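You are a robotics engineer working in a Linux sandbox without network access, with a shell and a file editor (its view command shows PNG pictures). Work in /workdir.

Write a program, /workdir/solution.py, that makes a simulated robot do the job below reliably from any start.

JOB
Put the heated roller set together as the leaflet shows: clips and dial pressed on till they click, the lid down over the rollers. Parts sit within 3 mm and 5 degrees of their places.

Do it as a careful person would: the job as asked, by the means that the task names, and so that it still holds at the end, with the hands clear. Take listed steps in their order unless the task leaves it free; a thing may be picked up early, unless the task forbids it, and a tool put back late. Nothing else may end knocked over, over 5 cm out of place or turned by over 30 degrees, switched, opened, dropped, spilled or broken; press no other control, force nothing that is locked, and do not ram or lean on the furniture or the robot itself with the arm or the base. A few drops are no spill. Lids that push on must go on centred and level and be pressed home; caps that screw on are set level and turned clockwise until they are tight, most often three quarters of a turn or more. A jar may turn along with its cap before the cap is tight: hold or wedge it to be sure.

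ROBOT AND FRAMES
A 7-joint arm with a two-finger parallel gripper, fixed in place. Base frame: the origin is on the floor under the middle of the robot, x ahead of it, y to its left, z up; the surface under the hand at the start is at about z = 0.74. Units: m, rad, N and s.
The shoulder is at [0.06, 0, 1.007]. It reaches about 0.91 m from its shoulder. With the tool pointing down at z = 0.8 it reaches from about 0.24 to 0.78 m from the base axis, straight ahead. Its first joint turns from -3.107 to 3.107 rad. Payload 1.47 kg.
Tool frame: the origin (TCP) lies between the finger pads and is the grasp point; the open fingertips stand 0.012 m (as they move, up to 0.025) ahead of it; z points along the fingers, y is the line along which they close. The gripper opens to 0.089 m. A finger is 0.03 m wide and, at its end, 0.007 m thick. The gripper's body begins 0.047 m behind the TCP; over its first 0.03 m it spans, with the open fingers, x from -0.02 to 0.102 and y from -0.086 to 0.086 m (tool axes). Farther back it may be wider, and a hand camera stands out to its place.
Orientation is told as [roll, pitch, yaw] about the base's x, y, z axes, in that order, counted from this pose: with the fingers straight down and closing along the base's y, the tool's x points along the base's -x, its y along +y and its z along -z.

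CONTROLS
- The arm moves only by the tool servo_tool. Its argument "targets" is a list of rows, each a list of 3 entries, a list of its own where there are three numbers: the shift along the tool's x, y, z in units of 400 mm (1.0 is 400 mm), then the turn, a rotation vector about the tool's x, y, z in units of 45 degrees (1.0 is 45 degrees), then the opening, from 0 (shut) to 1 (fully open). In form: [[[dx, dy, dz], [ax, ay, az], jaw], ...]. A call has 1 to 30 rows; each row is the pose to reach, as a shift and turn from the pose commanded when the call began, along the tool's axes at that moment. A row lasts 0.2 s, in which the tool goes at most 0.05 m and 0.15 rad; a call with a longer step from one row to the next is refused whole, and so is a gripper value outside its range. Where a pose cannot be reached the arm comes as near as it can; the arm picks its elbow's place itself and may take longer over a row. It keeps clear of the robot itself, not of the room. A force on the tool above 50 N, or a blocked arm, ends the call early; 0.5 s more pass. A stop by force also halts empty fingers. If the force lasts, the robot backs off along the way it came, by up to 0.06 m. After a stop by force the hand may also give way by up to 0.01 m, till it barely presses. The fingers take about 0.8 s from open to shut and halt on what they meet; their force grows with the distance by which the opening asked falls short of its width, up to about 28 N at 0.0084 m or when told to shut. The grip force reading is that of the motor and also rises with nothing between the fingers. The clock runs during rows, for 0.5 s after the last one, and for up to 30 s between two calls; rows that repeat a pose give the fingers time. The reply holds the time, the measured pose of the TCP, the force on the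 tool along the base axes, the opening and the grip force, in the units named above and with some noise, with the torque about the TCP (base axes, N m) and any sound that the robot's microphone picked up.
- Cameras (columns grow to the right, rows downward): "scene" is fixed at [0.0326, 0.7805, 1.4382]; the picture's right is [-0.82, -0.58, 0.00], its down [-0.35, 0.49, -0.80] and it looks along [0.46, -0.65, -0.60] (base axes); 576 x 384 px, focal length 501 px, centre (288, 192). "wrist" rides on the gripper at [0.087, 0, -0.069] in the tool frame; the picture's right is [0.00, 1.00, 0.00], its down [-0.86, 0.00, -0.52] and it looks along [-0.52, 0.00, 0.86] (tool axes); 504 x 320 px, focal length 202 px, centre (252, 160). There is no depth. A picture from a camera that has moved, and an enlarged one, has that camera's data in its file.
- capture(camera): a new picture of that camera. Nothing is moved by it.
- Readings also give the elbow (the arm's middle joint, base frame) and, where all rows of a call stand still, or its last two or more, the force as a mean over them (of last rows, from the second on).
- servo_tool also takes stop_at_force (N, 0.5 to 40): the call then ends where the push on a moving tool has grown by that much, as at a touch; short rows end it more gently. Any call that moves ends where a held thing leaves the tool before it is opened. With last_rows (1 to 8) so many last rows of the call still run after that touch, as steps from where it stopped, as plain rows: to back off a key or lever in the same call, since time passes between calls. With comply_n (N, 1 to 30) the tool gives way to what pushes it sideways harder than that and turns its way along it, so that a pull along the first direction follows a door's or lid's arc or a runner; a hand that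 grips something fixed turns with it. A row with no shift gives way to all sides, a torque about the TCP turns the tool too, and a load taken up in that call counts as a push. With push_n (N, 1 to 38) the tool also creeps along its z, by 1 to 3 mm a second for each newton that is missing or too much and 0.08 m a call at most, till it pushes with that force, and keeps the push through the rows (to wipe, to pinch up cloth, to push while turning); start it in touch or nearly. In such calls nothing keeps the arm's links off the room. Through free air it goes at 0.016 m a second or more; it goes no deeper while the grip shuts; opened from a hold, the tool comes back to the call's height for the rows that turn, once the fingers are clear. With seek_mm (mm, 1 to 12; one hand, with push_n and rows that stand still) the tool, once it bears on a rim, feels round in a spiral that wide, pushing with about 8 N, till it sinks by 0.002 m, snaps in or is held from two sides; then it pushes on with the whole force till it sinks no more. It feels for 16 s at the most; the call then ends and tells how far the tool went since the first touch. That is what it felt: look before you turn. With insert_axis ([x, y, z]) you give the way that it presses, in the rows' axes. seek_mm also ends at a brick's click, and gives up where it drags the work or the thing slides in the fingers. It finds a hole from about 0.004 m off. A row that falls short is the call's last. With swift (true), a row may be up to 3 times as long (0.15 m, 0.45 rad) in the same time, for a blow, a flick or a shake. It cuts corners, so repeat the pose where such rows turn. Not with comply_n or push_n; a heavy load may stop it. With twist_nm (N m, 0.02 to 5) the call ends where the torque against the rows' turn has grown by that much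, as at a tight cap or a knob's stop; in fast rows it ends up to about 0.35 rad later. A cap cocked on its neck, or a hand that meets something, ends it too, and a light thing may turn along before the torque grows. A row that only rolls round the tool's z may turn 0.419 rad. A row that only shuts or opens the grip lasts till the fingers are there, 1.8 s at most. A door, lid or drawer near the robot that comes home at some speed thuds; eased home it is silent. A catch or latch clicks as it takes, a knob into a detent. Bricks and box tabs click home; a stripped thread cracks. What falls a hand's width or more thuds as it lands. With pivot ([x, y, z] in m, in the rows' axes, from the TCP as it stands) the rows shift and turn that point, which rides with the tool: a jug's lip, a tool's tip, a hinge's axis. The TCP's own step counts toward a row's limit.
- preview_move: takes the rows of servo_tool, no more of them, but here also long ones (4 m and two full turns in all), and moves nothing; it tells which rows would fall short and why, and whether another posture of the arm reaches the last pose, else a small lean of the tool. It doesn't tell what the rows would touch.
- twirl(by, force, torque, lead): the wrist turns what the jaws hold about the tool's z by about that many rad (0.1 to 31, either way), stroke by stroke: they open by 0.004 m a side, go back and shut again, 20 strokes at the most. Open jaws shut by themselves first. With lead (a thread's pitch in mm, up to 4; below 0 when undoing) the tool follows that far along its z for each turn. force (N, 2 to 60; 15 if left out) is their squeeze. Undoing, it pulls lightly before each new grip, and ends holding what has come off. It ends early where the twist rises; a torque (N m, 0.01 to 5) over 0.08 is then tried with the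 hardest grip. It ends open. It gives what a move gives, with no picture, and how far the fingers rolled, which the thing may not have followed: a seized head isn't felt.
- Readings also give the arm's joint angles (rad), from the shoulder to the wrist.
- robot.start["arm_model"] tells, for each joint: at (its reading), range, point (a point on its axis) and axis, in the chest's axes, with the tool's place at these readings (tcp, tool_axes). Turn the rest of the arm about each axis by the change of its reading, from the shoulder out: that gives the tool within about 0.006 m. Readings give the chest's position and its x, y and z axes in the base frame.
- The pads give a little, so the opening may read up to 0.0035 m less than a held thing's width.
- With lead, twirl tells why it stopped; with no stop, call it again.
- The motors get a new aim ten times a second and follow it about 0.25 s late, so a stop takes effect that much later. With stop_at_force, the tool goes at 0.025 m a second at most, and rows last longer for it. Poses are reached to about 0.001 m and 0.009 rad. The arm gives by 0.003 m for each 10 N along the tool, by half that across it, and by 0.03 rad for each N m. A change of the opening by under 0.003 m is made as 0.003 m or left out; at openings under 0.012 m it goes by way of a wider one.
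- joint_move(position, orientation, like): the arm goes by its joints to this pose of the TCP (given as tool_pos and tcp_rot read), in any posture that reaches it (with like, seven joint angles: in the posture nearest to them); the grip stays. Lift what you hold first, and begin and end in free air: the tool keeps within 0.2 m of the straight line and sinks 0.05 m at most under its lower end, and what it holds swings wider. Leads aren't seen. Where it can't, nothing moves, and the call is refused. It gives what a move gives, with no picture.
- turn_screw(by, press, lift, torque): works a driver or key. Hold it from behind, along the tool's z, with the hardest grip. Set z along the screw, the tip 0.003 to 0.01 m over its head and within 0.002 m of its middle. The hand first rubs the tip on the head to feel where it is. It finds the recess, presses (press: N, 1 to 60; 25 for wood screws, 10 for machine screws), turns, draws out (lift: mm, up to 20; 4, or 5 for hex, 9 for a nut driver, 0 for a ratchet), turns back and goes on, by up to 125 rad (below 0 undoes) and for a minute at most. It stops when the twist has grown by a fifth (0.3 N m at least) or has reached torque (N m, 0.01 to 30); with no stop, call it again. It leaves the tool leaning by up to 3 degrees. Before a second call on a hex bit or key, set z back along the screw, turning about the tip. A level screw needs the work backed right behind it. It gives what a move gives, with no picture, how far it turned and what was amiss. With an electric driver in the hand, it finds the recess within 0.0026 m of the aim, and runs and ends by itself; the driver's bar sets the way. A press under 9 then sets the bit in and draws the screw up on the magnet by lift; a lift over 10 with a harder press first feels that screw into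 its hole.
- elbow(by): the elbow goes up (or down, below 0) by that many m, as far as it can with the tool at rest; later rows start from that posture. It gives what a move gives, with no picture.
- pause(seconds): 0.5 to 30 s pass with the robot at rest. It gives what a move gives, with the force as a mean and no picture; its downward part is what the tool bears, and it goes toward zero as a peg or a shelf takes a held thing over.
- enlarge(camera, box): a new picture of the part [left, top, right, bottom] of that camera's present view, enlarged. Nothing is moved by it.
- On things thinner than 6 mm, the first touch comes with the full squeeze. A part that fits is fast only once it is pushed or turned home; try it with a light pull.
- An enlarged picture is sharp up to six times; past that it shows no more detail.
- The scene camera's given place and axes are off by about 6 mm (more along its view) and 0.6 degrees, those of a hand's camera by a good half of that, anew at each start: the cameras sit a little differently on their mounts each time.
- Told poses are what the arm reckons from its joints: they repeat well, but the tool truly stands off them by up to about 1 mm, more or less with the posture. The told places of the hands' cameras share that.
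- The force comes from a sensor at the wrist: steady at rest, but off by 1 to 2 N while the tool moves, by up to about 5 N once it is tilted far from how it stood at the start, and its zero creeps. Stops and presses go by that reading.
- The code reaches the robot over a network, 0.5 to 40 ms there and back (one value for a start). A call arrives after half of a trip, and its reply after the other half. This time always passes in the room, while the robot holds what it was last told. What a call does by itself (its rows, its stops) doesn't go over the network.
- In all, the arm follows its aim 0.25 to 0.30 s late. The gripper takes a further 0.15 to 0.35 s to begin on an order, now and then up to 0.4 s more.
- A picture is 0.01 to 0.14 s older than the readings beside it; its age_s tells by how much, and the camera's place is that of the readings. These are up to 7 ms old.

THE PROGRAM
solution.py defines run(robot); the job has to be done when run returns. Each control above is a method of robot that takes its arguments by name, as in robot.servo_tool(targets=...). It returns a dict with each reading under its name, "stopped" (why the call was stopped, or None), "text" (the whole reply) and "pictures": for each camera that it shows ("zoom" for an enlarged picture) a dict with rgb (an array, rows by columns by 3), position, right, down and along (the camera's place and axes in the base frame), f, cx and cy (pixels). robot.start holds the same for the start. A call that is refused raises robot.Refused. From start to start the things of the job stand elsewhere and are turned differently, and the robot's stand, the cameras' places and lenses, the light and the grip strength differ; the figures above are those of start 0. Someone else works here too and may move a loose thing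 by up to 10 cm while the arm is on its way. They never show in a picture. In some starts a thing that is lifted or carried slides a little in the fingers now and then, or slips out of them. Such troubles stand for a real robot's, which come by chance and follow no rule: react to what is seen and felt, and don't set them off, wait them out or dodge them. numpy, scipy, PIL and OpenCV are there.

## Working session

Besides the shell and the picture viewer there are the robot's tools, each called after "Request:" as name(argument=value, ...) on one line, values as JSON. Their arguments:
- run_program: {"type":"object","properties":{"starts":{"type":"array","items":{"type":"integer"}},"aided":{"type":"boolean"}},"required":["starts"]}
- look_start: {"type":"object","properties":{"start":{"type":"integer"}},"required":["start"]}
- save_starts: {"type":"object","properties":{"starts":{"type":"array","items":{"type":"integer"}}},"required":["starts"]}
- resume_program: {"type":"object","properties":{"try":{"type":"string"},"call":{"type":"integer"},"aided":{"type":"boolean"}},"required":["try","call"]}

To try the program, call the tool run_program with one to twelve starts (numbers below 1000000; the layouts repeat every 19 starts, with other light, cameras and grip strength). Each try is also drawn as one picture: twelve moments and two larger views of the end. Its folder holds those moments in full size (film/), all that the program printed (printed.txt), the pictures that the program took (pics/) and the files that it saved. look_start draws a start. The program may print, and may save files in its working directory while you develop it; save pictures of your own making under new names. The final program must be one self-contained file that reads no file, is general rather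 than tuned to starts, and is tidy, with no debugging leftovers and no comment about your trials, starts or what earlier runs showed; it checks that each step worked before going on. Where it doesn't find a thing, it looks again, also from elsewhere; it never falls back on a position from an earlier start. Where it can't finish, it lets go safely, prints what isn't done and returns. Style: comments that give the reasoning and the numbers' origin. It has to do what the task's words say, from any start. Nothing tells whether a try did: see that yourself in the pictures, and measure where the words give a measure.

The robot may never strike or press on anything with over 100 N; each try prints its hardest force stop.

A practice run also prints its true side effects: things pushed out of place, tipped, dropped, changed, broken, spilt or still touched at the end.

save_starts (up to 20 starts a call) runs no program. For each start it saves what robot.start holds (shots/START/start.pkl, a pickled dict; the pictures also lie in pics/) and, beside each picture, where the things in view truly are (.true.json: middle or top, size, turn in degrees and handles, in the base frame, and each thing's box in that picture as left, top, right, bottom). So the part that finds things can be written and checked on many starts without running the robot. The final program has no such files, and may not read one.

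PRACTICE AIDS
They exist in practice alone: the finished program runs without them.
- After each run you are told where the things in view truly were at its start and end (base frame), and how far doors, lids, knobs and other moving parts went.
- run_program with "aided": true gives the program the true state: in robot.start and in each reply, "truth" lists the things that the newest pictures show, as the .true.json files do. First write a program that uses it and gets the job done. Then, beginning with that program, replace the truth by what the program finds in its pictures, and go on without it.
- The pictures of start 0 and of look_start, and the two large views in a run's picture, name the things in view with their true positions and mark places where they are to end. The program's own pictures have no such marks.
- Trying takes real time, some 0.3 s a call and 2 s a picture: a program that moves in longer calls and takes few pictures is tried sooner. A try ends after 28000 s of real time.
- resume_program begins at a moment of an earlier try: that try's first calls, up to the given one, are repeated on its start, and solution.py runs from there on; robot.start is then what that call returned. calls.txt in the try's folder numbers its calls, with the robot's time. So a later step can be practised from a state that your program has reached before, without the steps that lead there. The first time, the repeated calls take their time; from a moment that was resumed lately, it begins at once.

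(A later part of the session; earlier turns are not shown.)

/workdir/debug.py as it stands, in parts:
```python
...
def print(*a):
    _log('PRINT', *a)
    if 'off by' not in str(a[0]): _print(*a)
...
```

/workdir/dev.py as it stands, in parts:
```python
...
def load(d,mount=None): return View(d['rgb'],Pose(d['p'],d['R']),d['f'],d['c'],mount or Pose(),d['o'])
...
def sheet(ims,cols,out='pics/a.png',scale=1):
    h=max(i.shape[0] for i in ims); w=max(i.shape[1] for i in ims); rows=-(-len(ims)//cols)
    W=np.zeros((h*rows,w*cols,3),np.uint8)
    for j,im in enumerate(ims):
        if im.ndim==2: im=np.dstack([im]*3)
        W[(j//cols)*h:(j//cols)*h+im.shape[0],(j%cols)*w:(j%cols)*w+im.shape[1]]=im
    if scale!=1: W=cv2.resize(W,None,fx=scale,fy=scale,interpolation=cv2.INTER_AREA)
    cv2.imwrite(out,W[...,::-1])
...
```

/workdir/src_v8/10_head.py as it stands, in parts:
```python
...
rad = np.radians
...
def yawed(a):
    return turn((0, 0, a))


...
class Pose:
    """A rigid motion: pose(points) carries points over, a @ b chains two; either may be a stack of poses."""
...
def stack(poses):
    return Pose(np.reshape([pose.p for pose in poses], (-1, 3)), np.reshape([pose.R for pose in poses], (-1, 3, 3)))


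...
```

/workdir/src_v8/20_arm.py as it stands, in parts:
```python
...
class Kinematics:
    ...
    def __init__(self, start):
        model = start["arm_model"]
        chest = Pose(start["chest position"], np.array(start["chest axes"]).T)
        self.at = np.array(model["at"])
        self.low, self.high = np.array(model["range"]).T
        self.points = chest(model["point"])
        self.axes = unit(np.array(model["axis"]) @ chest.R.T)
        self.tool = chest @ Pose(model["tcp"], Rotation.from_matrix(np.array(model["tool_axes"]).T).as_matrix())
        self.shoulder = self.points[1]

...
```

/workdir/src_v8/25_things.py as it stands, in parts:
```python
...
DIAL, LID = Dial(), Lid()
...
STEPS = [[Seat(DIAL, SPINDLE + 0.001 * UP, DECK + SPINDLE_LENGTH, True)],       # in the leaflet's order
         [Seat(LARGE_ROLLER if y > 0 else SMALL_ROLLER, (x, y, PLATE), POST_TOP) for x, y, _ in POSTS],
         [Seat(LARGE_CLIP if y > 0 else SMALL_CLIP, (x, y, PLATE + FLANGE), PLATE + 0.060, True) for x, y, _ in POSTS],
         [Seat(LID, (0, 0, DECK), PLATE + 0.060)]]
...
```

Request:
run_program(starts=[103,104,105,106,107,108,109,110,111,112,113,114])

```text
start 103: the program ran to its end; ended at 1149 s after 748 calls; force stops 0; side effects: none; picture: runs/040_start103/film.png
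truly, at the start (base frame, m): roller warmer middle [0.684, 0.06, 0.786], turned 161.0 degrees; large roller middle [0.565, 0.44, 0.778], turned -90.0 degrees; large roller middle [0.434, 0.192, 0.77], turned -89.0 degrees; large roller middle [0.635, 0.345, 0.778], turned -90.0 degrees; small roller middle [0.49, 0.39, 0.77], turned -63.0 degrees; small roller middle [0.58, 0.283, 0.778], turned -153.0 degrees; small roller middle [0.638, 0.43, 0.778], turned -60.0 degrees; small roller middle [0.644, 0.246, 0.778], turned 115.0 degrees; warmer lid middle [0.75, 0.345, 0.799], turned -90.0 degrees; large roller clip middle [0.514, -0.239, 0.757], turned -138.0 degrees; large roller clip middle [0.513, -0.362, 0.757], turned 168.0 degrees; large roller clip middle [0.671, -0.237, 0.765], turned 151.0 degrees; small roller clip middle [0.586, -0.282, 0.77], turned -160.0 degrees; small roller clip middle [0.595, -0.153, 0.77], turned -110.0 degrees; small roller clip middle [0.734, -0.291, 0.761], turned -21.0 degrees; small roller clip middle [0.659, -0.175, 0.77], turned -10.0 degrees
truly, at the end (base frame, m): roller warmer middle [0.683, 0.06, 0.786], turned 161.0 degrees; large roller middle [0.591, 0.031, 0.816], turned -123.0 degrees; large roller middle [0.664, 0.006, 0.816], turned -122.0 degrees; large roller middle [0.739, -0.019, 0.816], turned -111.0 degrees; small roller middle [0.604, 0.099, 0.816], turned -95.0 degrees; small roller middle [0.659, 0.081, 0.816], turned -166.0 degrees; small roller middle [0.769, 0.043, 0.816], turned -95.0 degrees; small roller middle [0.714, 0.062, 0.816], turned 96.0 degrees; warmer lid middle [0.676, 0.038, 0.829], turned 161.0 degrees; large roller clip middle [0.589, 0.028, 0.812], turned 162.0 degrees;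 large roller clip middle [0.738, -0.022, 0.812], turned 161.0 degrees; large roller clip middle [0.663, 0.003, 0.812], turned 162.0 degrees; small roller clip middle [0.658, 0.078, 0.812], turned 162.0 degrees; small roller clip middle [0.713, 0.059, 0.812], turned 160.0 degrees; small roller clip middle [0.768, 0.04, 0.812], turned 161.0 degrees; small roller clip middle [0.603, 0.096, 0.812], turned 160.0 degrees
Looking again: the large clip slipped out of the fingers.
Looking again: the warmer is not where it was.
Done.

start 104: the program ran to its end; ended at 1575 s after 1041 calls; force stops 0; side effects: none; picture: runs/040_start104/film.png
truly, at the start (base frame, m): roller warmer middle [0.624, -0.08, 0.786], turned -10.0 degrees; large roller middle [0.512, 0.354, 0.778], turned -77.0 degrees; large roller middle [0.343, 0.184, 0.77], turned -132.0 degrees; large roller middle [0.585, 0.245, 0.778], turned -90.0 degrees; small roller middle [0.379, 0.294, 0.77], turned 23.0 degrees; small roller middle [0.517, 0.147, 0.778], turned -90.0 degrees; small roller middle [0.582, 0.32, 0.778], turned -90.0 degrees; small roller middle [0.723, 0.083, 0.77], turned 128.0 degrees; warmer lid middle [0.7, 0.245, 0.799], turned -90.0 degrees; large roller clip middle [0.556, -0.456, 0.765], turned 136.0 degrees; large roller clip middle [0.516, -0.356, 0.765], turned 95.0 degrees; large roller clip middle [0.671, -0.456, 0.765], turned 177.0 degrees; small roller clip middle [0.333, -0.3, 0.753], turned 73.0 degrees; small roller clip middle [0.662, -0.255, 0.761], turned 90.0 degrees; small roller clip middle [0.668, -0.332, 0.761], turned -101.0 degrees; small roller clip middle [0.621, -0.25, 0.761], turned 8.0 degrees
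truly, at the end (base frame, m): roller warmer middle [0.624, -0.08, 0.786], turned -10.0 degrees; large roller middle [0.557, -0.011, 0.816], turned -115.0 degrees; large roller middle [0.71, -0.038, 0.816], turned -30.0 degrees; large roller middle [0.633, -0.025, 0.816], turned -111.0 degrees; small roller middle [0.536, -0.076, 0.816], turned -23.0 degrees; small roller middle [0.65, -0.097, 0.816], turned -109.0 degrees; small roller middle [0.593, -0.087, 0.816], turned -127.0 degrees; small roller middle [0.707, -0.107, 0.816], turned 75.0 degrees; warmer lid middle [0.628, -0.058, 0.829], turned 170.0 degrees; large roller clip middle [0.711, -0.035, 0.812], turned -10.0 degrees; large roller clip middle [0.634, -0.022, 0.812], turned -9.0 degrees; large roller clip middle [0.557, -0.007, 0.812], turned -9.0 degrees; small roller clip middle [0.707, -0.104, 0.812], turned -10.0 degrees; small roller clip middle [0.593, -0.084, 0.812], turned -11.0 degrees; small roller clip middle [0.536, -0.073, 0.812], turned -10.0 degrees; small roller clip middle [0.65, -0.094, 0.812], turned -10.0 degrees
Looking again: the large roller slipped out of the fingers.
Looking again: the fingers did not close on the small roller alone.
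Looking again: the large roller slipped out of the fingers.
Looking again: the large roller slipped out of the fingers.
Looking again: the lid slipped out of the fingers.
Done.

start 105: the program ran to its end; ended at 1629 s after 1060 calls; force stops 0; side effects: none; picture: runs/040_start105/film.png
truly, at the start (base frame, m): roller warmer middle [0.659, -0.008, 0.786], turned -86.0 degrees; large roller middle [0.565, 0.39, 0.778], turned -90.0 degrees; large roller middle [0.419, 0.176, 0.77], turned 164.0 degrees; large roller middle [0.635, 0.295, 0.778], turned -90.0 degrees; small roller middle [0.468, 0.315, 0.77], turned 121.0 degrees; small roller middle [0.585, 0.236, 0.778], turned -99.0 degrees; small roller middle [0.622, 0.372, 0.778], turned -159.0 degrees; small roller middle [0.636, 0.193, 0.778], turned -20.0 degrees; warmer lid middle [0.75, 0.295, 0.799], turned -90.0 degrees; large roller clip middle [0.587, -0.379, 0.765], turned -53.0 degrees; large roller clip middle [0.593, -0.266, 0.77], turned -110.0 degrees; large roller clip middle [0.655, -0.409, 0.765], turned -77.0 degrees; small roller clip middle [0.516, -0.284, 0.753], turned -42.0 degrees; small roller clip middle [0.594, -0.203, 0.77], turned -110.0 degrees; small roller clip middle [0.74, -0.396, 0.761], turned 174.0 degrees; small roller clip middle [0.685, -0.195, 0.761], turned 49.0 degrees
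truly, at the end (base frame, m): roller warmer middle [0.659, -0.007, 0.786], turned -86.0 degrees; large roller middle [0.721, -0.081, 0.816], turned -129.0 degrees; large roller middle [0.709, 0.075, 0.816], turned 134.0 degrees; large roller middle [0.715, -0.003, 0.816], turned -110.0 degrees; small roller middle [0.641, 0.078, 0.816], turned 95.0 degrees; small roller middle [0.654, -0.095, 0.816], turned -131.0 degrees; small roller middle [0.65, -0.037, 0.816], turned 169.0 degrees; small roller middle [0.645, 0.021, 0.816], turned -33.0 degrees; warmer lid middle [0.682, -0.006, 0.829], turned -86.0 degrees; large roller clip middle [0.718, -0.003, 0.812], turned -86.0 degrees; large roller clip middle [0.712, 0.075, 0.812], turned -86.0 degrees; large roller clip middle [0.724, -0.081, 0.812], turned -85.0 degrees; small roller clip middle [0.643, 0.079, 0.812], turned -86.0 degrees; small roller clip middle [0.648, 0.021, 0.812], turned -86.0 degrees; small roller clip middle [0.652, -0.036, 0.812], turned -85.0 degrees; small roller clip middle [0.656, -0.095, 0.812], turned -86.0 degrees
Looking again: the small clip slipped out of the fingers.
Looking again: the large clip slipped out of the fingers.
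Looking again: the large clip slipped out of the fingers.
Done.

start 106: the program ran to its end; ended at 1501 s after 970 calls; force stops 0; side effects: none; picture: runs/040_start106/film.png
truly, at the start (base frame, m): roller warmer middle [0.624, 0.096, 0.786], turned -96.0 degrees; large roller middle [0.515, 0.49, 0.778], turned -90.0 degrees; large roller middle [0.497, 0.325, 0.778], turned 47.0 degrees; large roller middle [0.585, 0.395, 0.778], turned -90.0 degrees; small roller middle [0.49, 0.411, 0.778], turned -113.0 degrees; small roller middle [0.363, 0.3, 0.77], turned 24.0 degrees; small roller middle [0.582, 0.47, 0.778], turned -90.0 degrees; small roller middle [0.6, 0.297, 0.778], turned 96.0 degrees; warmer lid middle [0.7, 0.395, 0.799], turned -90.0 degrees; large roller clip middle [0.547, -0.249, 0.765], turned 48.0 degrees; large roller clip middle [0.459, -0.23, 0.757], turned -103.0 degrees; large roller clip middle [0.599, -0.09, 0.765], turned -79.0 degrees; small roller clip middle [0.381, -0.189, 0.753], turned -164.0 degrees; small roller clip middle [0.545, -0.103, 0.77], turned -110.0 degrees; small roller clip middle [0.673, -0.088, 0.761], turned -93.0 degrees; small roller clip middle [0.627, -0.141, 0.761], turned 77.0 degrees
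truly, at the end (base frame, m): roller warmer middle [0.624, 0.096, 0.786], turned -96.0 degrees; large roller middle [0.687, 0.169, 0.816], turned -122.0 degrees; large roller middle [0.68, 0.091, 0.816], turned 16.0 degrees; large roller middle [0.672, 0.013, 0.816], turned -131.0 degrees; small roller middle [0.609, 0.068, 0.816], turned -138.0 degrees; small roller middle [0.616, 0.126, 0.816], turned -6.0 degrees; small roller middle [0.604, 0.011, 0.816], turned -136.0 degrees; small roller middle [0.621, 0.184, 0.816], turned 98.0 degrees; warmer lid middle [0.647, 0.094, 0.829], turned -95.0 degrees; large roller clip middle [0.691, 0.168, 0.812], turned -96.0 degrees; large roller clip middle [0.683, 0.091, 0.812], turned -96.0 degrees; large roller clip middle [0.676, 0.013, 0.812], turned -96.0 degrees; small roller clip middle [0.618, 0.126, 0.812], turned -95.0 degrees; small roller clip middle [0.606, 0.011, 0.812], turned -95.0 degrees; small roller clip middle [0.612, 0.068, 0.812], turned -96.0 degrees; small roller clip middle [0.623, 0.183, 0.812], turned -96.0 degrees
Looking again: the fingers did not close on the large clip alone.
Done.

start 107: the program ran to its end; ended at 1665 s after 1011 calls; force stops 0; side effects: none; picture: runs/040_start107/film.png
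truly, at the start (base frame, m): roller warmer middle [0.701, 0.058, 0.786], turned 95.0 degrees; large roller middle [0.565, 0.44, 0.778], turned -90.0 degrees; large roller middle [0.415, 0.169, 0.77], turned 73.0 degrees; large roller middle [0.635, 0.345, 0.778], turned -90.0 degrees; small roller middle [0.476, 0.399, 0.77], turned 128.0 degrees; small roller middle [0.437, 0.238, 0.77], turned -124.0 degrees; small roller middle [0.632, 0.42, 0.778], turned -90.0 degrees; small roller middle [0.633, 0.273, 0.778], turned -90.0 degrees; warmer lid middle [0.75, 0.345, 0.799], turned -90.0 degrees; large roller clip middle [0.388, -0.219, 0.757], turned -144.0 degrees; large roller clip middle [0.62, -0.252, 0.765], turned -7.0 degrees; large roller clip middle [0.736, -0.229, 0.765], turned -96.0 degrees; small roller clip middle [0.471, -0.264, 0.753], turned 101.0 degrees; small roller clip middle [0.72, -0.301, 0.761], turned 26.0 degrees; small roller clip middle [0.734, -0.355, 0.761], turned -31.0 degrees; small roller clip middle [0.669, -0.176, 0.77], turned -15.0 degrees
truly, at the end (base frame, m): roller warmer middle [0.701, 0.058, 0.786], turned 95.0 degrees; large roller middle [0.638, 0.131, 0.816], turned -103.0 degrees; large roller middle [0.644, 0.054, 0.816], turned 57.0 degrees; large roller middle [0.65, -0.024, 0.816], turned -111.0 degrees; small roller middle [0.719, -0.027, 0.816], turned 86.0 degrees; small roller middle [0.709, 0.088, 0.816], turned -148.0 degrees; small roller middle [0.705, 0.146, 0.816], turned -100.0 degrees; small roller middle [0.714, 0.03, 0.816], turned -112.0 degrees; warmer lid middle [0.678, 0.056, 0.829], turned -85.0 degrees; large roller clip middle [0.641, 0.053, 0.812], turned 94.0 degrees; large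 roller clip middle [0.647, -0.024, 0.812], turned 95.0 degrees; large roller clip middle [0.634, 0.131, 0.812], turned 95.0 degrees; small roller clip middle [0.716, -0.028, 0.812], turned 95.0 degrees; small roller clip middle [0.702, 0.145, 0.812], turned 95.0 degrees; small roller clip middle [0.707, 0.088, 0.812], turned 96.0 degrees; small roller clip middle [0.711, 0.03, 0.812], turned 94.0 degrees
Looking again: the fingers did not close on the large clip alone.
Looking again: the small clip slipped out of the fingers.
Done.

start 108: the program ran to its end; ended at 1420 s after 877 calls; force stops 0; side effects: none; picture: runs/040_start108/film.png
truly, at the start (base frame, m): roller warmer middle [0.658, 0.058, 0.786], turned -94.0 degrees; large roller middle [0.565, 0.44, 0.778], turned -90.0 degrees; large roller middle [0.412, 0.283, 0.77], turned 128.0 degrees; large roller middle [0.635, 0.345, 0.778], turned -90.0 degrees; small roller middle [0.568, 0.351, 0.778], turned 131.0 degrees; small roller middle [0.469, 0.179, 0.77], turned 92.0 degrees; small roller middle [0.618, 0.404, 0.778], turned -1.0 degrees; small roller middle [0.633, 0.273, 0.778], turned -90.0 degrees; warmer lid middle [0.75, 0.345, 0.799], turned -90.0 degrees; large roller clip middle [0.514, -0.314, 0.757], turned 30.0 degrees; large roller clip middle [0.476, -0.238, 0.757], turned 57.0 degrees; large roller clip middle [0.666, -0.214, 0.765], turned -115.0 degrees; small roller clip middle [0.606, -0.219, 0.761], turned -128.0 degrees; small roller clip middle [0.595, -0.153, 0.77], turned -110.0 degrees; small roller clip middle [0.713, -0.349, 0.761], turned 90.0 degrees; small roller clip middle [0.77, -0.272, 0.756], turned 170.0 degrees
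truly, at the end (base frame, m): roller warmer middle [0.655, 0.056, 0.786], turned -94.0 degrees; large roller middle [0.711, 0.052, 0.816], turned -108.0 degrees; large roller middle [0.706, -0.026, 0.816], turned 88.0 degrees; large roller middle [0.716, 0.13, 0.816], turned -96.0 degrees; small roller middle [0.645, 0.086, 0.816], turned 112.0 degrees; small roller middle [0.65, 0.143, 0.816], turned 81.0 degrees; small roller middle [0.642, 0.028, 0.816], turned -38.0 degrees; small roller middle [0.637, -0.03, 0.816], turned -121.0 degrees; warmer lid middle [0.678, 0.055, 0.829], turned -94.0 degrees; large roller clip middle [0.715, 0.052, 0.812], turned -94.0 degrees; large roller clip middle [0.72, 0.13, 0.812], turned -94.0 degrees; large roller clip middle [0.709, -0.026, 0.812], turned -94.0 degrees; small roller clip middle [0.644, 0.028, 0.812], turned -93.0 degrees; small roller clip middle [0.64, -0.03, 0.812], turned -93.0 degrees; small roller clip middle [0.648, 0.086, 0.812], turned -94.0 degrees; small roller clip middle [0.652, 0.143, 0.812], turned -94.0 degrees
Done.

start 109: the program ran to its end; ended at 1631 s after 1040 calls; force stops 0; side effects: none; picture: runs/040_start109/film.png
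truly, at the start (base frame, m): roller warmer middle [0.671, -0.044, 0.786], turned -90.0 degrees; large roller middle [0.565, 0.34, 0.778], turned -90.0 degrees; large roller middle [0.556, 0.17, 0.778], turned 173.0 degrees; large roller middle [0.635, 0.245, 0.778], turned -90.0 degrees; small roller middle [0.428, 0.284, 0.77], turned -45.0 degrees; small roller middle [0.531, 0.072, 0.77], turned 132.0 degrees; small roller middle [0.634, 0.338, 0.778], turned 149.0 degrees; small roller middle [0.633, 0.173, 0.778], turned -90.0 degrees; warmer lid middle [0.75, 0.245, 0.799], turned -90.0 degrees; large roller clip middle [0.515, -0.299, 0.757], turned -56.0 degrees; large roller clip middle [0.603, -0.334, 0.765], turned 48.0 degrees; large roller clip middle [0.716, -0.293, 0.765], turned 112.0 degrees; small roller clip middle [0.51, -0.408, 0.753], turned -29.0 degrees; small roller clip middle [0.66, -0.293, 0.761], turned 112.0 degrees; small roller clip middle [0.688, -0.464, 0.761], turned 98.0 degrees; small roller clip middle [0.673, -0.368, 0.761], turned 77.0 degrees
truly, at the end (base frame, m): roller warmer middle [0.671, -0.044, 0.786], turned -90.0 degrees; large roller middle [0.727, -0.044, 0.816], turned -118.0 degrees; large roller middle [0.727, -0.122, 0.816], turned 135.0 degrees; large roller middle [0.727, 0.034, 0.816], turned -120.0 degrees; small roller middle [0.659, -0.131, 0.816], turned -91.0 degrees; small roller middle [0.66, 0.043, 0.816], turned 114.0 degrees; small roller middle [0.66, -0.073, 0.816], turned 115.0 degrees; small roller middle [0.66, -0.015, 0.816], turned -102.0 degrees; warmer lid middle [0.694, -0.044, 0.829], turned -90.0 degrees; large roller clip middle [0.73, 0.034, 0.812], turned -90.0 degrees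; large roller clip middle [0.73, -0.044, 0.812], turned -90.0 degrees; large roller clip middle [0.73, -0.122, 0.812], turned -90.0 degrees; small roller clip middle [0.662, -0.073, 0.812], turned -90.0 degrees; small roller clip middle [0.662, 0.043, 0.812], turned -89.0 degrees; small roller clip middle [0.662, -0.131, 0.812], turned -90.0 degrees; small roller clip middle [0.662, -0.015, 0.812], turned -90.0 degrees
Looking again: the small clip is not where it was.
Done.

start 110: the program ran to its end; ended at 1159 s after 749 calls; force stops 0; side effects: none; picture: runs/040_start110/film.png
truly, at the start (base frame, m): roller warmer middle [0.62, 0.003, 0.786], turned 15.0 degrees; large roller middle [0.515, 0.431, 0.778], turned -89.0 degrees; large roller middle [0.408, 0.222, 0.77], turned -123.0 degrees; large roller middle [0.587, 0.337, 0.778], turned -89.0 degrees; small roller middle [0.31, 0.198, 0.77], turned 52.0 degrees; small roller middle [0.417, 0.14, 0.77], turned -41.0 degrees; small roller middle [0.578, 0.428, 0.778], turned 68.0 degrees; small roller middle [0.586, 0.265, 0.778], turned -89.0 degrees; warmer lid middle [0.702, 0.339, 0.799], turned -89.0 degrees; large roller clip middle [0.541, -0.398, 0.77], turned -160.0 degrees; large roller clip middle [0.465, -0.398, 0.757], turned 9.0 degrees; large roller clip middle [0.668, -0.362, 0.765], turned 47.0 degrees; small roller clip middle [0.447, -0.295, 0.753], turned -151.0 degrees; small roller clip middle [0.624, -0.296, 0.761], turned 153.0 degrees; small roller clip middle [0.598, -0.401, 0.761], turned 83.0 degrees; small roller clip middle [0.611, -0.196, 0.761], turned -90.0 degrees
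truly, at the end (base frame, m): roller warmer middle [0.62, 0.003, 0.786], turned 15.0 degrees; large roller middle [0.68, 0.078, 0.816], turned -117.0 degrees; large roller middle [0.53, 0.038, 0.816], turned -163.0 degrees; large roller middle [0.605, 0.057, 0.816], turned -116.0 degrees; small roller middle [0.539, -0.03, 0.816], turned -16.0 degrees; small roller middle [0.707, 0.015, 0.816], turned -69.0 degrees; small roller middle [0.595, -0.016, 0.816], turned 47.0 degrees; small roller middle [0.651, 0.0, 0.816], turned -111.0 degrees; warmer lid middle [0.615, 0.025, 0.829], turned -165.0 degrees; large roller clip middle [0.604, 0.061, 0.812], turned 15.0 degrees; large roller clip middle [0.679, 0.082, 0.812], turned 16.0 degrees; large roller clip middle [0.529, 0.041, 0.812], turned 15.0 degrees; small roller clip middle [0.538, -0.028, 0.812], turned 15.0 degrees; small roller clip middle [0.706, 0.017, 0.812], turned 14.0 degrees; small roller clip middle [0.651, 0.002, 0.812], turned 13.0 degrees; small roller clip middle [0.594, -0.013, 0.812], turned 16.0 degrees
Done.

start 111: the program ran to its end; ended at 1360 s after 843 calls; force stops 0; side effects: none; picture: runs/040_start111/film.png
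truly, at the start (base frame, m): roller warmer middle [0.664, -0.044, 0.786], turned -95.0 degrees; large roller middle [0.565, 0.367, 0.778], turned -39.0 degrees; large roller middle [0.411, 0.079, 0.77], turned -34.0 degrees; large roller middle [0.636, 0.253, 0.778], turned -93.0 degrees; small roller middle [0.478, 0.297, 0.77], turned -174.0 degrees; small roller middle [0.44, 0.162, 0.77], turned 148.0 degrees; small roller middle [0.642, 0.313, 0.778], turned 15.0 degrees; small roller middle [0.815, 0.027, 0.77], turned 117.0 degrees; warmer lid middle [0.751, 0.248, 0.799], turned -93.0 degrees; large roller clip middle [0.509, -0.307, 0.757], turned 100.0 degrees; large roller clip middle [0.592, -0.35, 0.765], turned -62.0 degrees; large roller clip middle [0.717, -0.437, 0.765], turned -12.0 degrees; small roller clip middle [0.388, -0.308, 0.753], turned 143.0 degrees; small roller clip middle [0.708, -0.247, 0.761], turned 46.0 degrees; small roller clip middle [0.681, -0.368, 0.761], turned -53.0 degrees; small roller clip middle [0.646, -0.302, 0.761], turned -76.0 degrees
truly, at the end (base frame, m): roller warmer middle [0.663, -0.045, 0.786], turned -95.0 degrees; large roller middle [0.726, 0.028, 0.816], turned -84.0 degrees; large roller middle [0.713, -0.127, 0.816], turned -58.0 degrees; large roller middle [0.719, -0.05, 0.816], turned -125.0 degrees; small roller middle [0.649, -0.072, 0.816], turned 155.0 degrees; small roller middle [0.654, -0.015, 0.816], turned 117.0 degrees; small roller middle [0.659, 0.043, 0.816], turned -11.0 degrees; small roller middle [0.644, -0.131, 0.816], turned 97.0 degrees; warmer lid middle [0.685, -0.047, 0.829], turned -95.0 degrees; large roller clip middle [0.729, 0.028, 0.812], turned -95.0 degrees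; large roller clip middle [0.723, -0.05, 0.812], turned -94.0 degrees; large roller clip middle [0.716, -0.127, 0.812], turned -94.0 degrees; small roller clip middle [0.647, -0.131, 0.812], turned -94.0 degrees; small roller clip middle [0.662, 0.042, 0.812], turned -95.0 degrees; small roller clip middle [0.656, -0.015, 0.812], turned -94.0 degrees; small roller clip middle [0.652, -0.072, 0.812], turned -94.0 degrees
Done.

start 112: the program ran to its end; ended at 1252 s after 786 calls; force stops 0; side effects: none; picture: runs/040_start112/film.png
truly, at the start (base frame, m): roller warmer middle [0.657, -0.151, 0.786], turned 74.0 degrees; large roller middle [0.515, 0.24, 0.778], turned -90.0 degrees; large roller middle [0.496, 0.063, 0.778], turned 173.0 degrees; large roller middle [0.585, 0.145, 0.778], turned -90.0 degrees; small roller middle [0.51, 0.175, 0.778], turned -90.0 degrees; small roller middle [0.405, 0.045, 0.77], turned 76.0 degrees; small roller middle [0.582, 0.22, 0.778], turned -90.0 degrees; small roller middle [0.583, 0.073, 0.778], turned -90.0 degrees; warmer lid middle [0.7, 0.145, 0.799], turned -90.0 degrees; large roller clip middle [0.523, -0.497, 0.765], turned 179.0 degrees; large roller clip middle [0.543, -0.416, 0.77], turned -110.0 degrees; large roller clip middle [0.671, -0.429, 0.765], turned -106.0 degrees; small roller clip middle [0.451, -0.455, 0.753], turned 58.0 degrees; small roller clip middle [0.678, -0.343, 0.761], turned -122.0 degrees; small roller clip middle [0.635, -0.558, 0.761], turned -107.0 degrees; small roller clip middle [0.608, -0.375, 0.77], turned -10.0 degrees
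truly, at the end (base frame, m): roller warmer middle [0.657, -0.151, 0.786], turned 74.0 degrees; large roller middle [0.581, -0.211, 0.816], turned -134.0 degrees; large roller middle [0.623, -0.06, 0.816], turned 161.0 degrees; large roller middle [0.602, -0.135, 0.816], turned -122.0 degrees; small roller middle [0.675, -0.126, 0.816], turned -119.0 degrees; small roller middle [0.644, -0.238, 0.816], turned 59.0 degrees; small roller middle [0.691, -0.07, 0.816], turned -112.0 degrees; small roller middle [0.66, -0.182, 0.816], turned -106.0 degrees; warmer lid middle [0.635, -0.145, 0.829], turned -106.0 degrees; large roller clip middle [0.599, -0.135, 0.812], turned 74.0 degrees; large roller clip middle [0.62, -0.059, 0.812], turned 74.0 degrees; large roller clip middle [0.578, -0.21, 0.812], turned 74.0 degrees; small roller clip middle [0.673, -0.126, 0.812], turned 75.0 degrees; small roller clip middle [0.689, -0.07, 0.812], turned 73.0 degrees; small roller clip middle [0.642, -0.237, 0.812], turned 74.0 degrees; small roller clip middle [0.657, -0.181, 0.812], turned 74.0 degrees
Looking again: the fingers did not close on the large roller alone.
Done.

start 113: the program ran to its end; ended at 1294 s after 826 calls; force stops 0; side effects: none; picture: runs/040_start113/film.png
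truly, at the start (base frame, m): roller warmer middle [0.7, 0.047, 0.786], turned -74.0 degrees; large roller middle [0.565, 0.44, 0.778], turned -90.0 degrees; large roller middle [0.565, 0.31, 0.778], turned -90.0 degrees; large roller middle [0.635, 0.345, 0.778], turned -90.0 degrees; small roller middle [0.372, 0.272, 0.77], turned -128.0 degrees; small roller middle [0.465, 0.289, 0.77], turned 115.0 degrees; small roller middle [0.636, 0.405, 0.778], turned 89.0 degrees; small roller middle [0.641, 0.241, 0.778], turned 118.0 degrees; warmer lid middle [0.75, 0.345, 0.799], turned -90.0 degrees; large roller clip middle [0.598, -0.319, 0.765], turned -163.0 degrees; large roller clip middle [0.454, -0.344, 0.757], turned 88.0 degrees; large roller clip middle [0.671, -0.239, 0.765], turned 70.0 degrees; small roller clip middle [0.482, -0.241, 0.753], turned -156.0 degrees; small roller clip middle [0.625, -0.157, 0.761], turned 120.0 degrees; small roller clip middle [0.74, -0.326, 0.761], turned -23.0 degrees; small roller clip middle [0.722, -0.15, 0.761], turned -41.0 degrees
truly, at the end (base frame, m): roller warmer middle [0.699, 0.047, 0.786], turned -74.0 degrees; large roller middle [0.753, 0.063, 0.816], turned -112.0 degrees; large roller middle [0.775, -0.012, 0.816], turned -106.0 degrees; large roller middle [0.731, 0.138, 0.816], turned -93.0 degrees; small roller middle [0.681, 0.072, 0.816], turned -178.0 degrees; small roller middle [0.696, 0.016, 0.816], turned 87.0 degrees; small roller middle [0.712, -0.04, 0.816], turned 58.0 degrees; small roller middle [0.664, 0.127, 0.816], turned 121.0 degrees; warmer lid middle [0.721, 0.054, 0.829], turned -73.0 degrees; large roller clip middle [0.735, 0.139, 0.812], turned -73.0 degrees; large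 roller clip middle [0.778, -0.011, 0.812], turned -74.0 degrees; large roller clip middle [0.756, 0.064, 0.812], turned -74.0 degrees; small roller clip middle [0.666, 0.128, 0.812], turned -73.0 degrees; small roller clip middle [0.683, 0.073, 0.812], turned -73.0 degrees; small roller clip middle [0.715, -0.039, 0.812], turned -74.0 degrees; small roller clip middle [0.698, 0.017, 0.812], turned -74.0 degrees
Done.

start 114: the program ran to its end; ended at 1754 s after 1040 calls; force stops 0; side effects: none; picture: runs/040_start114/film.png
truly, at the start (base frame, m): roller warmer middle [0.609, 0.107, 0.786], turned -92.0 degrees; large roller middle [0.495, 0.504, 0.778], turned 72.0 degrees; large roller middle [0.372, 0.289, 0.77], turned -129.0 degrees; large roller middle [0.585, 0.361, 0.778], turned 69.0 degrees; small roller middle [0.432, 0.394, 0.77], turned 29.0 degrees; small roller middle [0.472, 0.22, 0.77], turned 22.0 degrees; small roller middle [0.582, 0.482, 0.778], turned -44.0 degrees; small roller middle [0.765, 0.21, 0.77], turned 72.0 degrees; warmer lid middle [0.7, 0.395, 0.799], turned -90.0 degrees; large roller clip middle [0.348, -0.181, 0.757], turned -33.0 degrees; large roller clip middle [0.408, -0.305, 0.757], turned 49.0 degrees; large roller clip middle [0.674, -0.195, 0.765], turned 29.0 degrees; small roller clip middle [0.458, -0.178, 0.753], turned -138.0 degrees; small roller clip middle [0.598, -0.108, 0.761], turned -72.0 degrees; small roller clip middle [0.659, -0.137, 0.761], turned -168.0 degrees; small roller clip middle [0.667, -0.095, 0.761], turned 105.0 degrees
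truly, at the end (base frame, m): roller warmer middle [0.609, 0.107, 0.786], turned -92.0 degrees; large roller middle [0.663, 0.027, 0.816], turned 24.0 degrees; large roller middle [0.665, 0.105, 0.816], turned -155.0 degrees; large roller middle [0.668, 0.183, 0.816], turned 54.0 degrees; small roller middle [0.595, 0.021, 0.816], turned -16.0 degrees; small roller middle [0.598, 0.136, 0.816], turned 15.0 degrees; small roller middle [0.596, 0.079, 0.816], turned -82.0 degrees; small roller middle [0.601, 0.195, 0.816], turned 80.0 degrees; warmer lid middle [0.631, 0.107, 0.829], turned -92.0 degrees; large roller clip middle [0.666, 0.027, 0.812], turned -92.0 degrees; large roller clip middle [0.669, 0.105, 0.812], turned -92.0 degrees; large roller clip middle [0.671, 0.183, 0.812], turned -92.0 degrees; small roller clip middle [0.601, 0.136, 0.812], turned -90.0 degrees; small roller clip middle [0.597, 0.021, 0.812], turned -92.0 degrees; small roller clip middle [0.603, 0.194, 0.812], turned -92.0 degrees; small roller clip middle [0.599, 0.078, 0.812], turned -92.0 degrees
Looking again: the small clip is not where it was.
Done.
```

```bash
cd /workdir; ls runs/040_start103 runs/040_start103/film; python3 - <<'E'
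import cv2,numpy as np,glob
ims=[cv2.imread(f'runs/040_start{s}/film.png')[600:1000] for s in range(103,115)]
for k in range(3):
    cv2.imwrite(f'pics/end{k}.png',np.vstack(ims[4*k:4*k+4]))
print(ims[0].shape)
E
```

```text
runs/040_start103:
calls.txt
film
film.png
pics
printed.txt
solution.py

runs/040_start103/film:
00_0s.png
01_37s.png
02_102s.png
03_131s.png
04_186s.png
05_260s.png
06_359s.png
07_506s.png
08_727s.png
09_874s.png
10_1024s.png
11_1149s.png
(400, 1280, 3)
```

View /workdir/pics/end0.png

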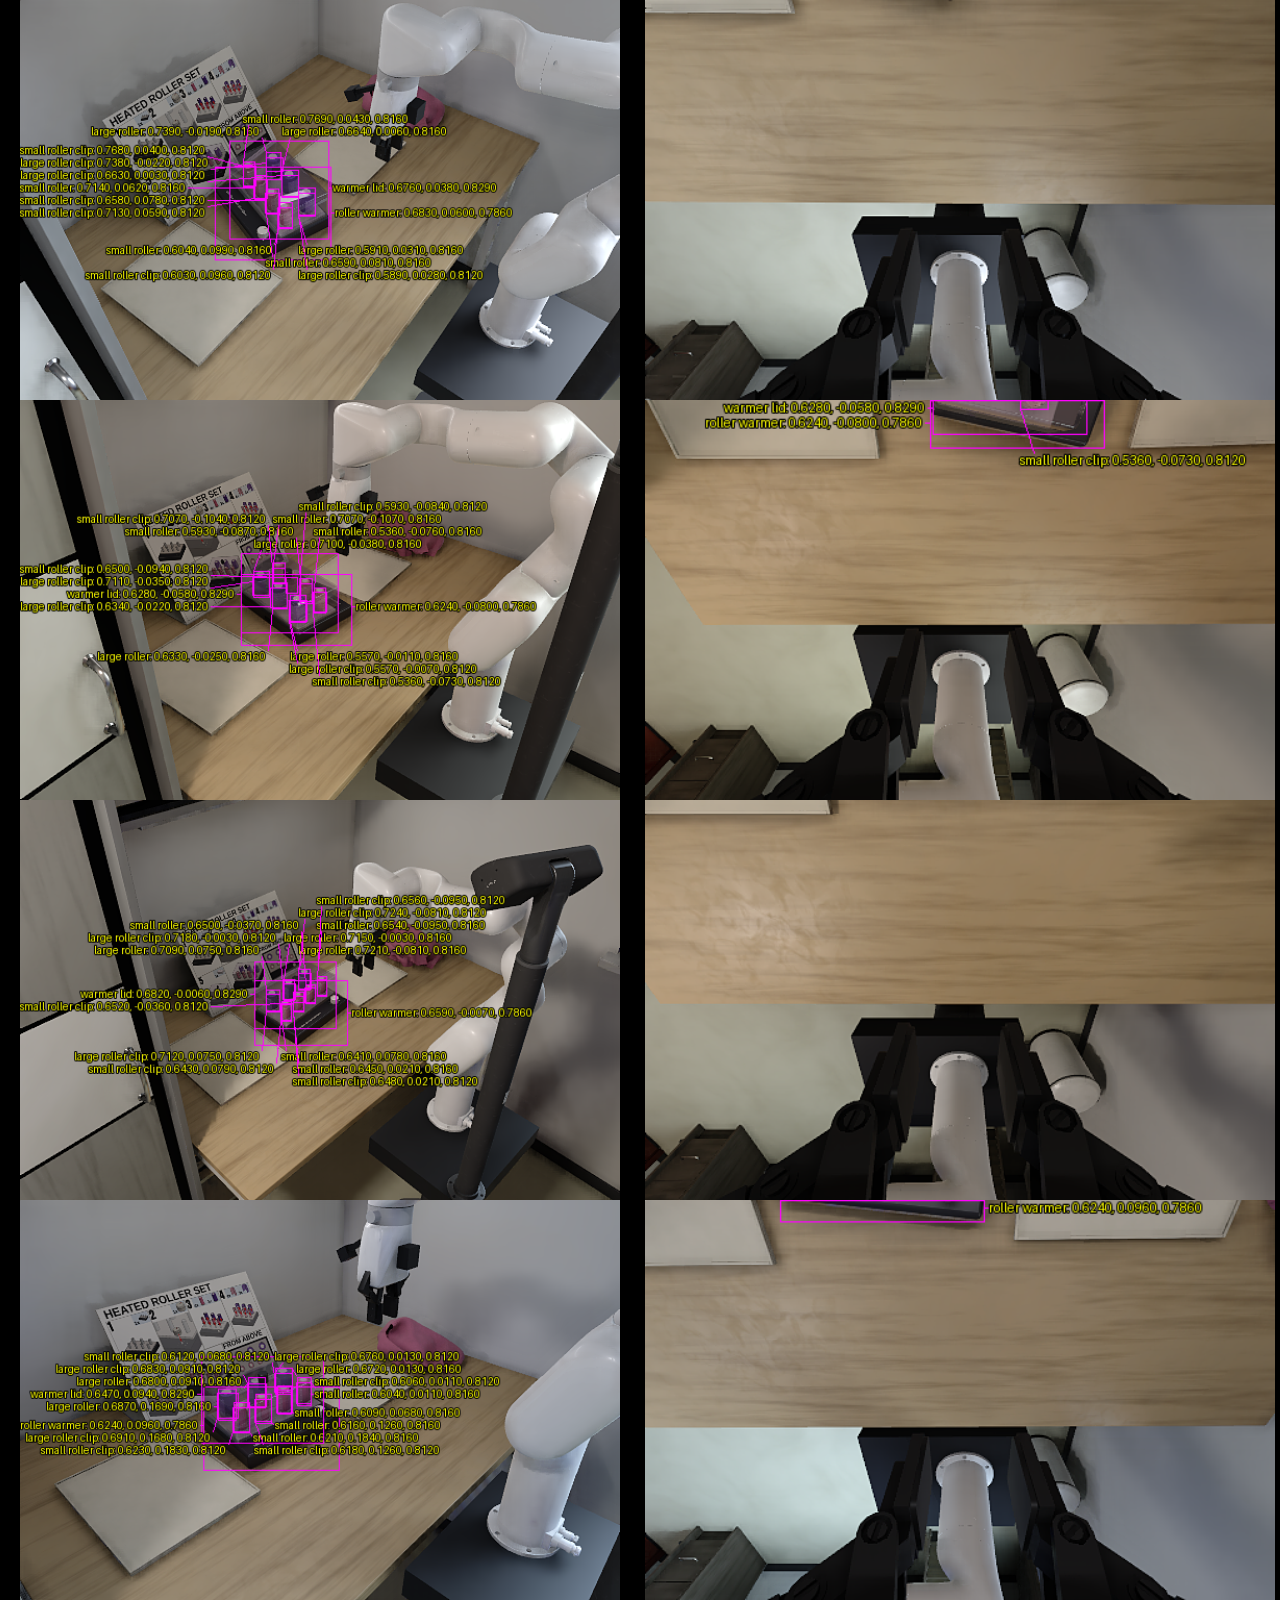

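```bash
cd /workdir && cat runs/040_start103/pics/$(ls runs/040_start103/pics | grep json | tail -1) | head -c 600; echo; cat > t_dial.py <<'E'
from dev import *
import json,re
W={103:(.683,.06,161),104:(.624,-.08,-10),105:(.659,-.007,-86),106:(.624,.096,-96),107:(.701,.058,95),108:(.655,.056,-94),109:(.671,-.044,-90),110:(.62,.003,15),111:(.663,-.045,-95),112:(.657,-.151,74),113:(.699,.047,-74),114:(.609,.107,-92)}
seat=STEPS[0][0]; ims=[]
for s,(x,y,a) in W.items():
    R=yawed(rad(a)); W0=Pose(np.array([x,y,.74])+R@(0,.0225,0),R); D=W0@seat.pose; top=D((0,0,DIAL.height))
    fs=sorted(glob.glob(f'runs/040_start{s}/pics/*.json'),key=lambda f:int(re.search(r'/(\d+)_',f).group(1)))
    for f in fs[::-1]:
        j=json.load(open(f)); p=np.array(j['position']); Rc=np.c_[j['right'],j['down'],j['along']]
        if np.hypot(*(p-top)[:2])<0.03 and 'zoom' in f:
            im=cv2.imread(f[:-4]+'png')[...,::-1]
            g=np.linspace(-.025,.025,300); X,Y=np.meshgrid(g,-g); P=D(np.stack([X,Y,X*0+DIAL.height],-1).reshape(-1,3)); c=(P-p)@Rc
            uv=(c[:,:2]/c[:,2:]*j['f']+(j['cx'],j['cy'])).reshape(300,300,2).astype(np.float32)
            o=cv2.remap(np.ascontiguousarray(im),uv[...,0],uv[...,1],cv2.INTER_CUBIC)
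            cv2.putText(o,f'{s} pic {f.split("/")[-1][:-10]}/{fs[-1].split("/")[-1][:4]}',(3,14),0,.5,(255,255,0),1); ims.append(o); break
sheet(ims,4)
E
python3 t_dial.py; grep -n "^DIAL\|^class Dial" -A14 src/25_things.py | head -40
```

```text
{"position": [0.6923, 0.009, 1.0286], "right": [-0.8917, -0.4525, 0.0079], "down": [-0.4522, 0.8916, 0.0208], "along": [-0.0164, 0.015, -0.9998], "f": 202.1, "cx": 252.0, "cy": 160.0, "age_s": 0.02}
196:class Dial(Kind):
197-    def __init__(self):
198-        super().__init__("dial", [(0.013, 0, 0.0165), (0.0115, 0, 0.018)],
199-                         [arc(0.0115, 0.018), arc(0.013, 0.0165), arc(0.013, 0), arc(0.0035, 0)]
200-                         + [segment((x, 0.0035, 0.0182), (x, 0.0105, 0.0182), 0.0007) for x in (-0.0006, 0.0006)])
201-        self.wall = (0, 0.0165)
202-
203-
204-class Warmer(Kind):
205-    """The base with its posts, and with the parts that sit on it (things in its own frame)."""
206-
207-    def __init__(self, fitted=()):
208-        super().__init__("warmer", [], [rectangle(PLATE_HALF, PLATE - 0.0005)])
209-        self.pieces = [box_corners(*BODY), box_corners(*PLATE_BOX)]
210-        self.members = list(fitted)
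--
232:DIAL, LID = Dial(), Lid()
233-LARGE_ROLLER = Roller("large roller", 0.018, 0.011, "purple")
234-SMALL_ROLLER = Roller("small roller", 0.013, 0.008, "pink")
235-LARGE_CLIP = Clip("large clip", 0.0209, "purple")
236-SMALL_CLIP = Clip("small clip", 0.0159, "pink")
237-
238-
239-class Seat:
240-    """Where a part belongs, in the warmer's frame. It meets its post, spindle or roller at the height mouth."""
241-
242-    def __init__(self, kind, at, mouth, clicks=False):
243-        self.kind, self.pose, self.mouth, self.clicks = kind, Pose(at), mouth, clicks
244-
245-    def takes(self, kind):
246-        return kind.name == self.kind.name
```

View /workdir/pics/a.png

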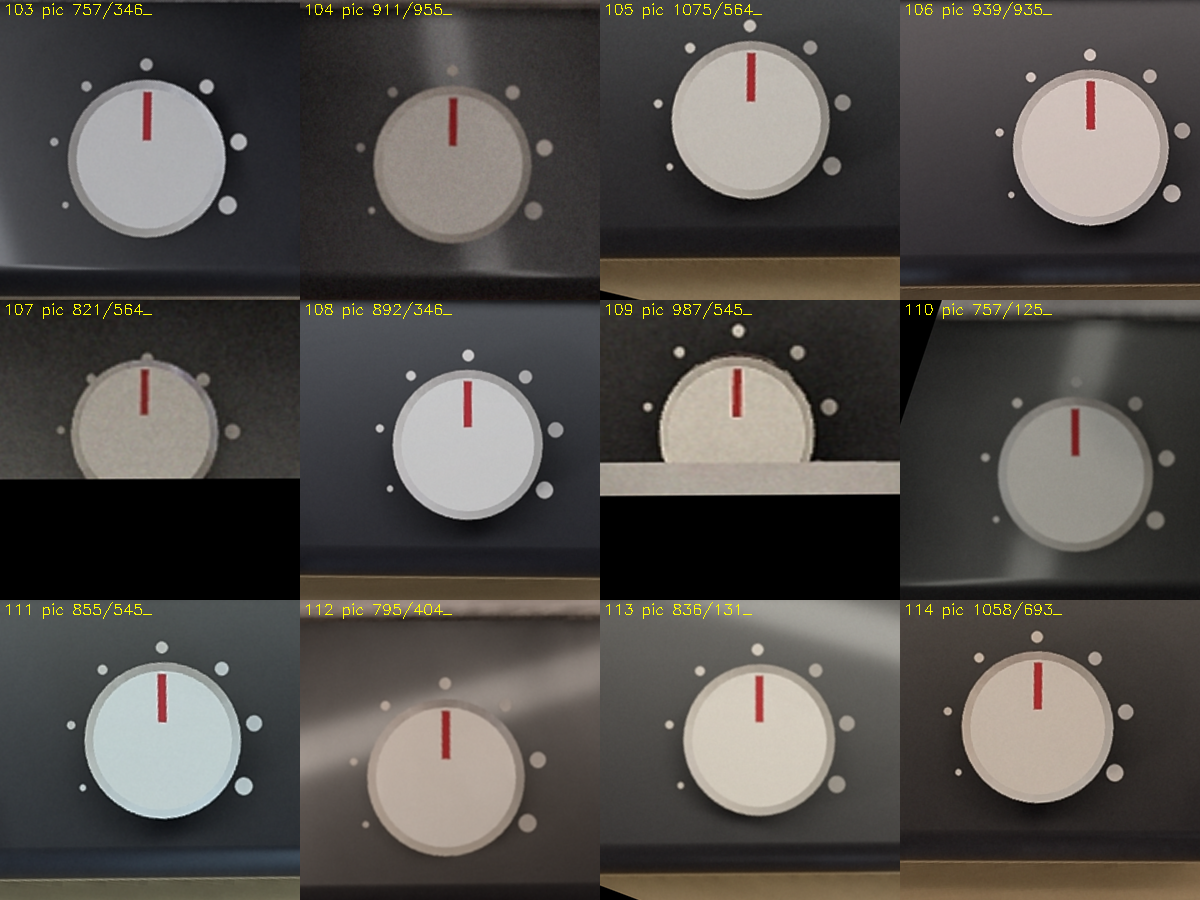

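```bash
cd /workdir && sed -i "s#re.search(r'/(\\\\d+)_',f)#re.search(r'pics/(\\\\d+)_',f)#" t_dial.py && cat >> t_dial.py <<'E'
L={103:(.676,.038,161),104:(.628,-.058,170),105:(.682,-.006,-86),106:(.647,.094,-95),107:(.678,.056,-85),108:(.678,.055,-94),109:(.694,-.044,-90),110:(.615,.025,-165),111:(.685,-.047,-95),112:(.635,-.145,-106),113:(.721,.054,-73),114:(.631,.107,-92)}
for s,(x,y,a) in W.items():
    R=yawed(rad(a)); W0=Pose(np.array([x,y,.74])+R@(0,.0225,0),R); want=(W0@STEPS[-1][0].pose).p
    print(s,'%.1f mm'%(1000*np.hypot(*(want[:2]-L[s][:2]))),(L[s][2]-a+90)%180-90,'deg',end='; ')
E
python3 t_dial.py; echo; cat runs/040_start*/printed.txt | sort | uniq -c; cmp solution.py runs/040_start103/solution.py && echo same; sed -n 1,32p solution.py
```

```text
103 0.8 mm 0 deg; 104 0.2 mm 0 deg; 105 0.8 mm 0 deg; 106 0.7 mm 1 deg; 107 0.6 mm 0 deg; 108 0.8 mm 0 deg; 109 0.5 mm 0 deg; 110 0.9 mm 0 deg; 111 0.4 mm 0 deg; 112 0.4 mm 0 deg; 113 0.9 mm 1 deg; 114 0.9 mm 0 deg; 
     12 Done.
      2 Looking again: the fingers did not close on the large clip alone.
      1 Looking again: the fingers did not close on the large roller alone.
      1 Looking again: the fingers did not close on the small roller alone.
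      3 Looking again: the large clip slipped out of the fingers.
      3 Looking again: the large roller slipped out of the fingers.
      1 Looking again: the lid slipped out of the fingers.
      2 Looking again: the small clip is not where it was.
      2 Looking again: the small clip slipped out of the fingers.
      1 Looking again: the warmer is not where it was.
same
"""Put the heated roller set together as its leaflet shows: dial, rollers, clips, lid.

The hand camera surveys the table, and models of the parts are fitted to the edges in its pictures. Each part is
measured again before it is grasped and once more in the fingers, and is brought onto its seat by touch. The dial and
the clips are pushed till a click is heard, and are turned square before the lid goes on. Whatever goes amiss leads to
a fresh survey, from which the work goes on. Lengths are in m, angles in rad and forces in N, unless told otherwise.
"""
import collections
import copy
import functools
import itertools
import re

import cv2
import numpy as np
from scipy.optimize import least_squares
from scipy.spatial.transform import Rotation

rad = np.radians
UP = np.array([0.0, 0.0, 1.0])


class Trouble(Exception):
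    """A step did not go as planned; the caller looks again and starts the step anew."""


# ---------------------------------------------------------------- poses

def unit(v):
    return v / np.maximum(np.linalg.norm(v, axis=-1, keepdims=True), 1e-12)
```

View /workdir/pics/a.png

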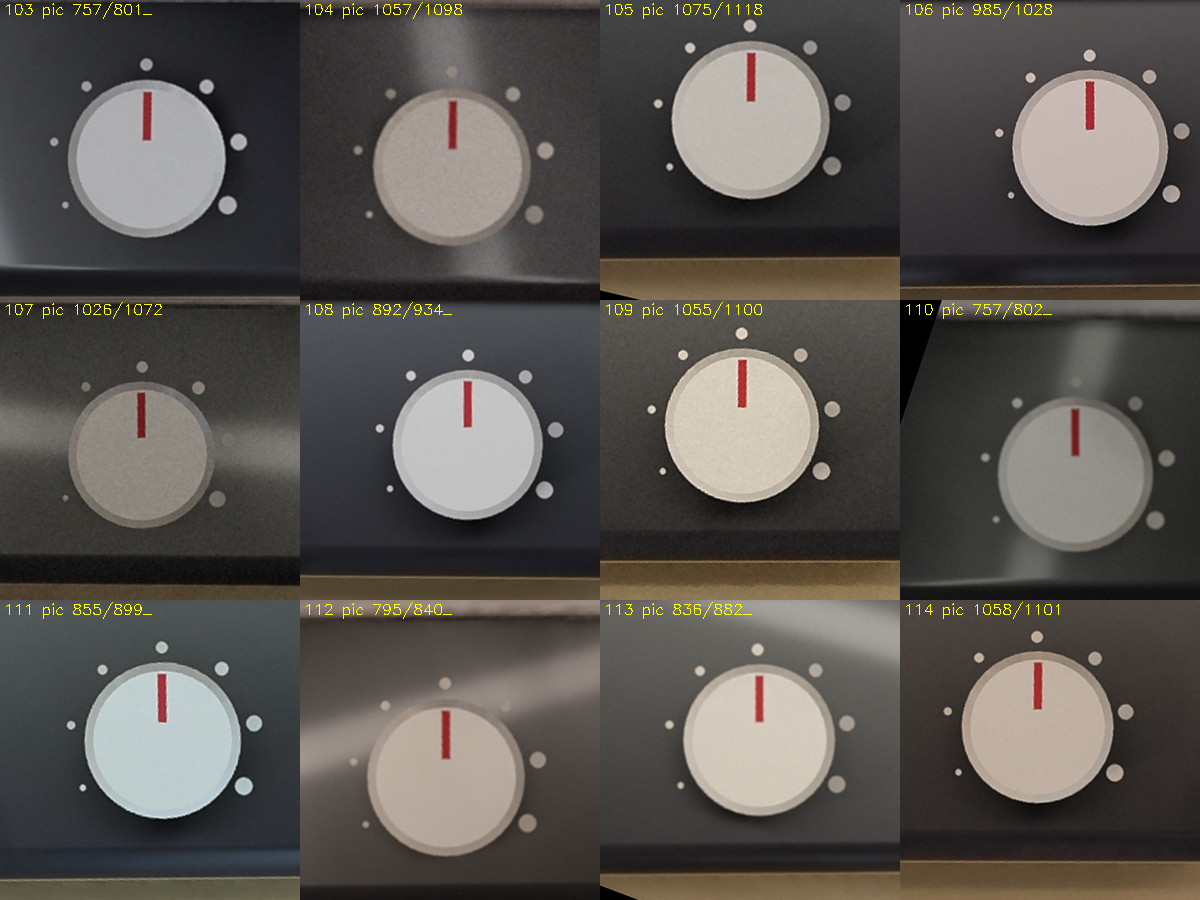

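```bash
cd /workdir && python3 - <<'E'
import cv2,numpy as np,glob
ims=[cv2.resize(cv2.imread(sorted(glob.glob(f'runs/040_start{s}/film/11_*'))[0]),(480,300),interpolation=cv2.INTER_AREA) for s in range(103,115)]
for s,i in zip(range(103,115),ims): cv2.putText(i,str(s),(20,20),0,.6,(0,255,255),2)
cv2.imwrite('pics/ends.png',np.vstack([np.hstack(ims[3*k:3*k+3]) for k in range(4)]))
E
```

```text
(no output)
```

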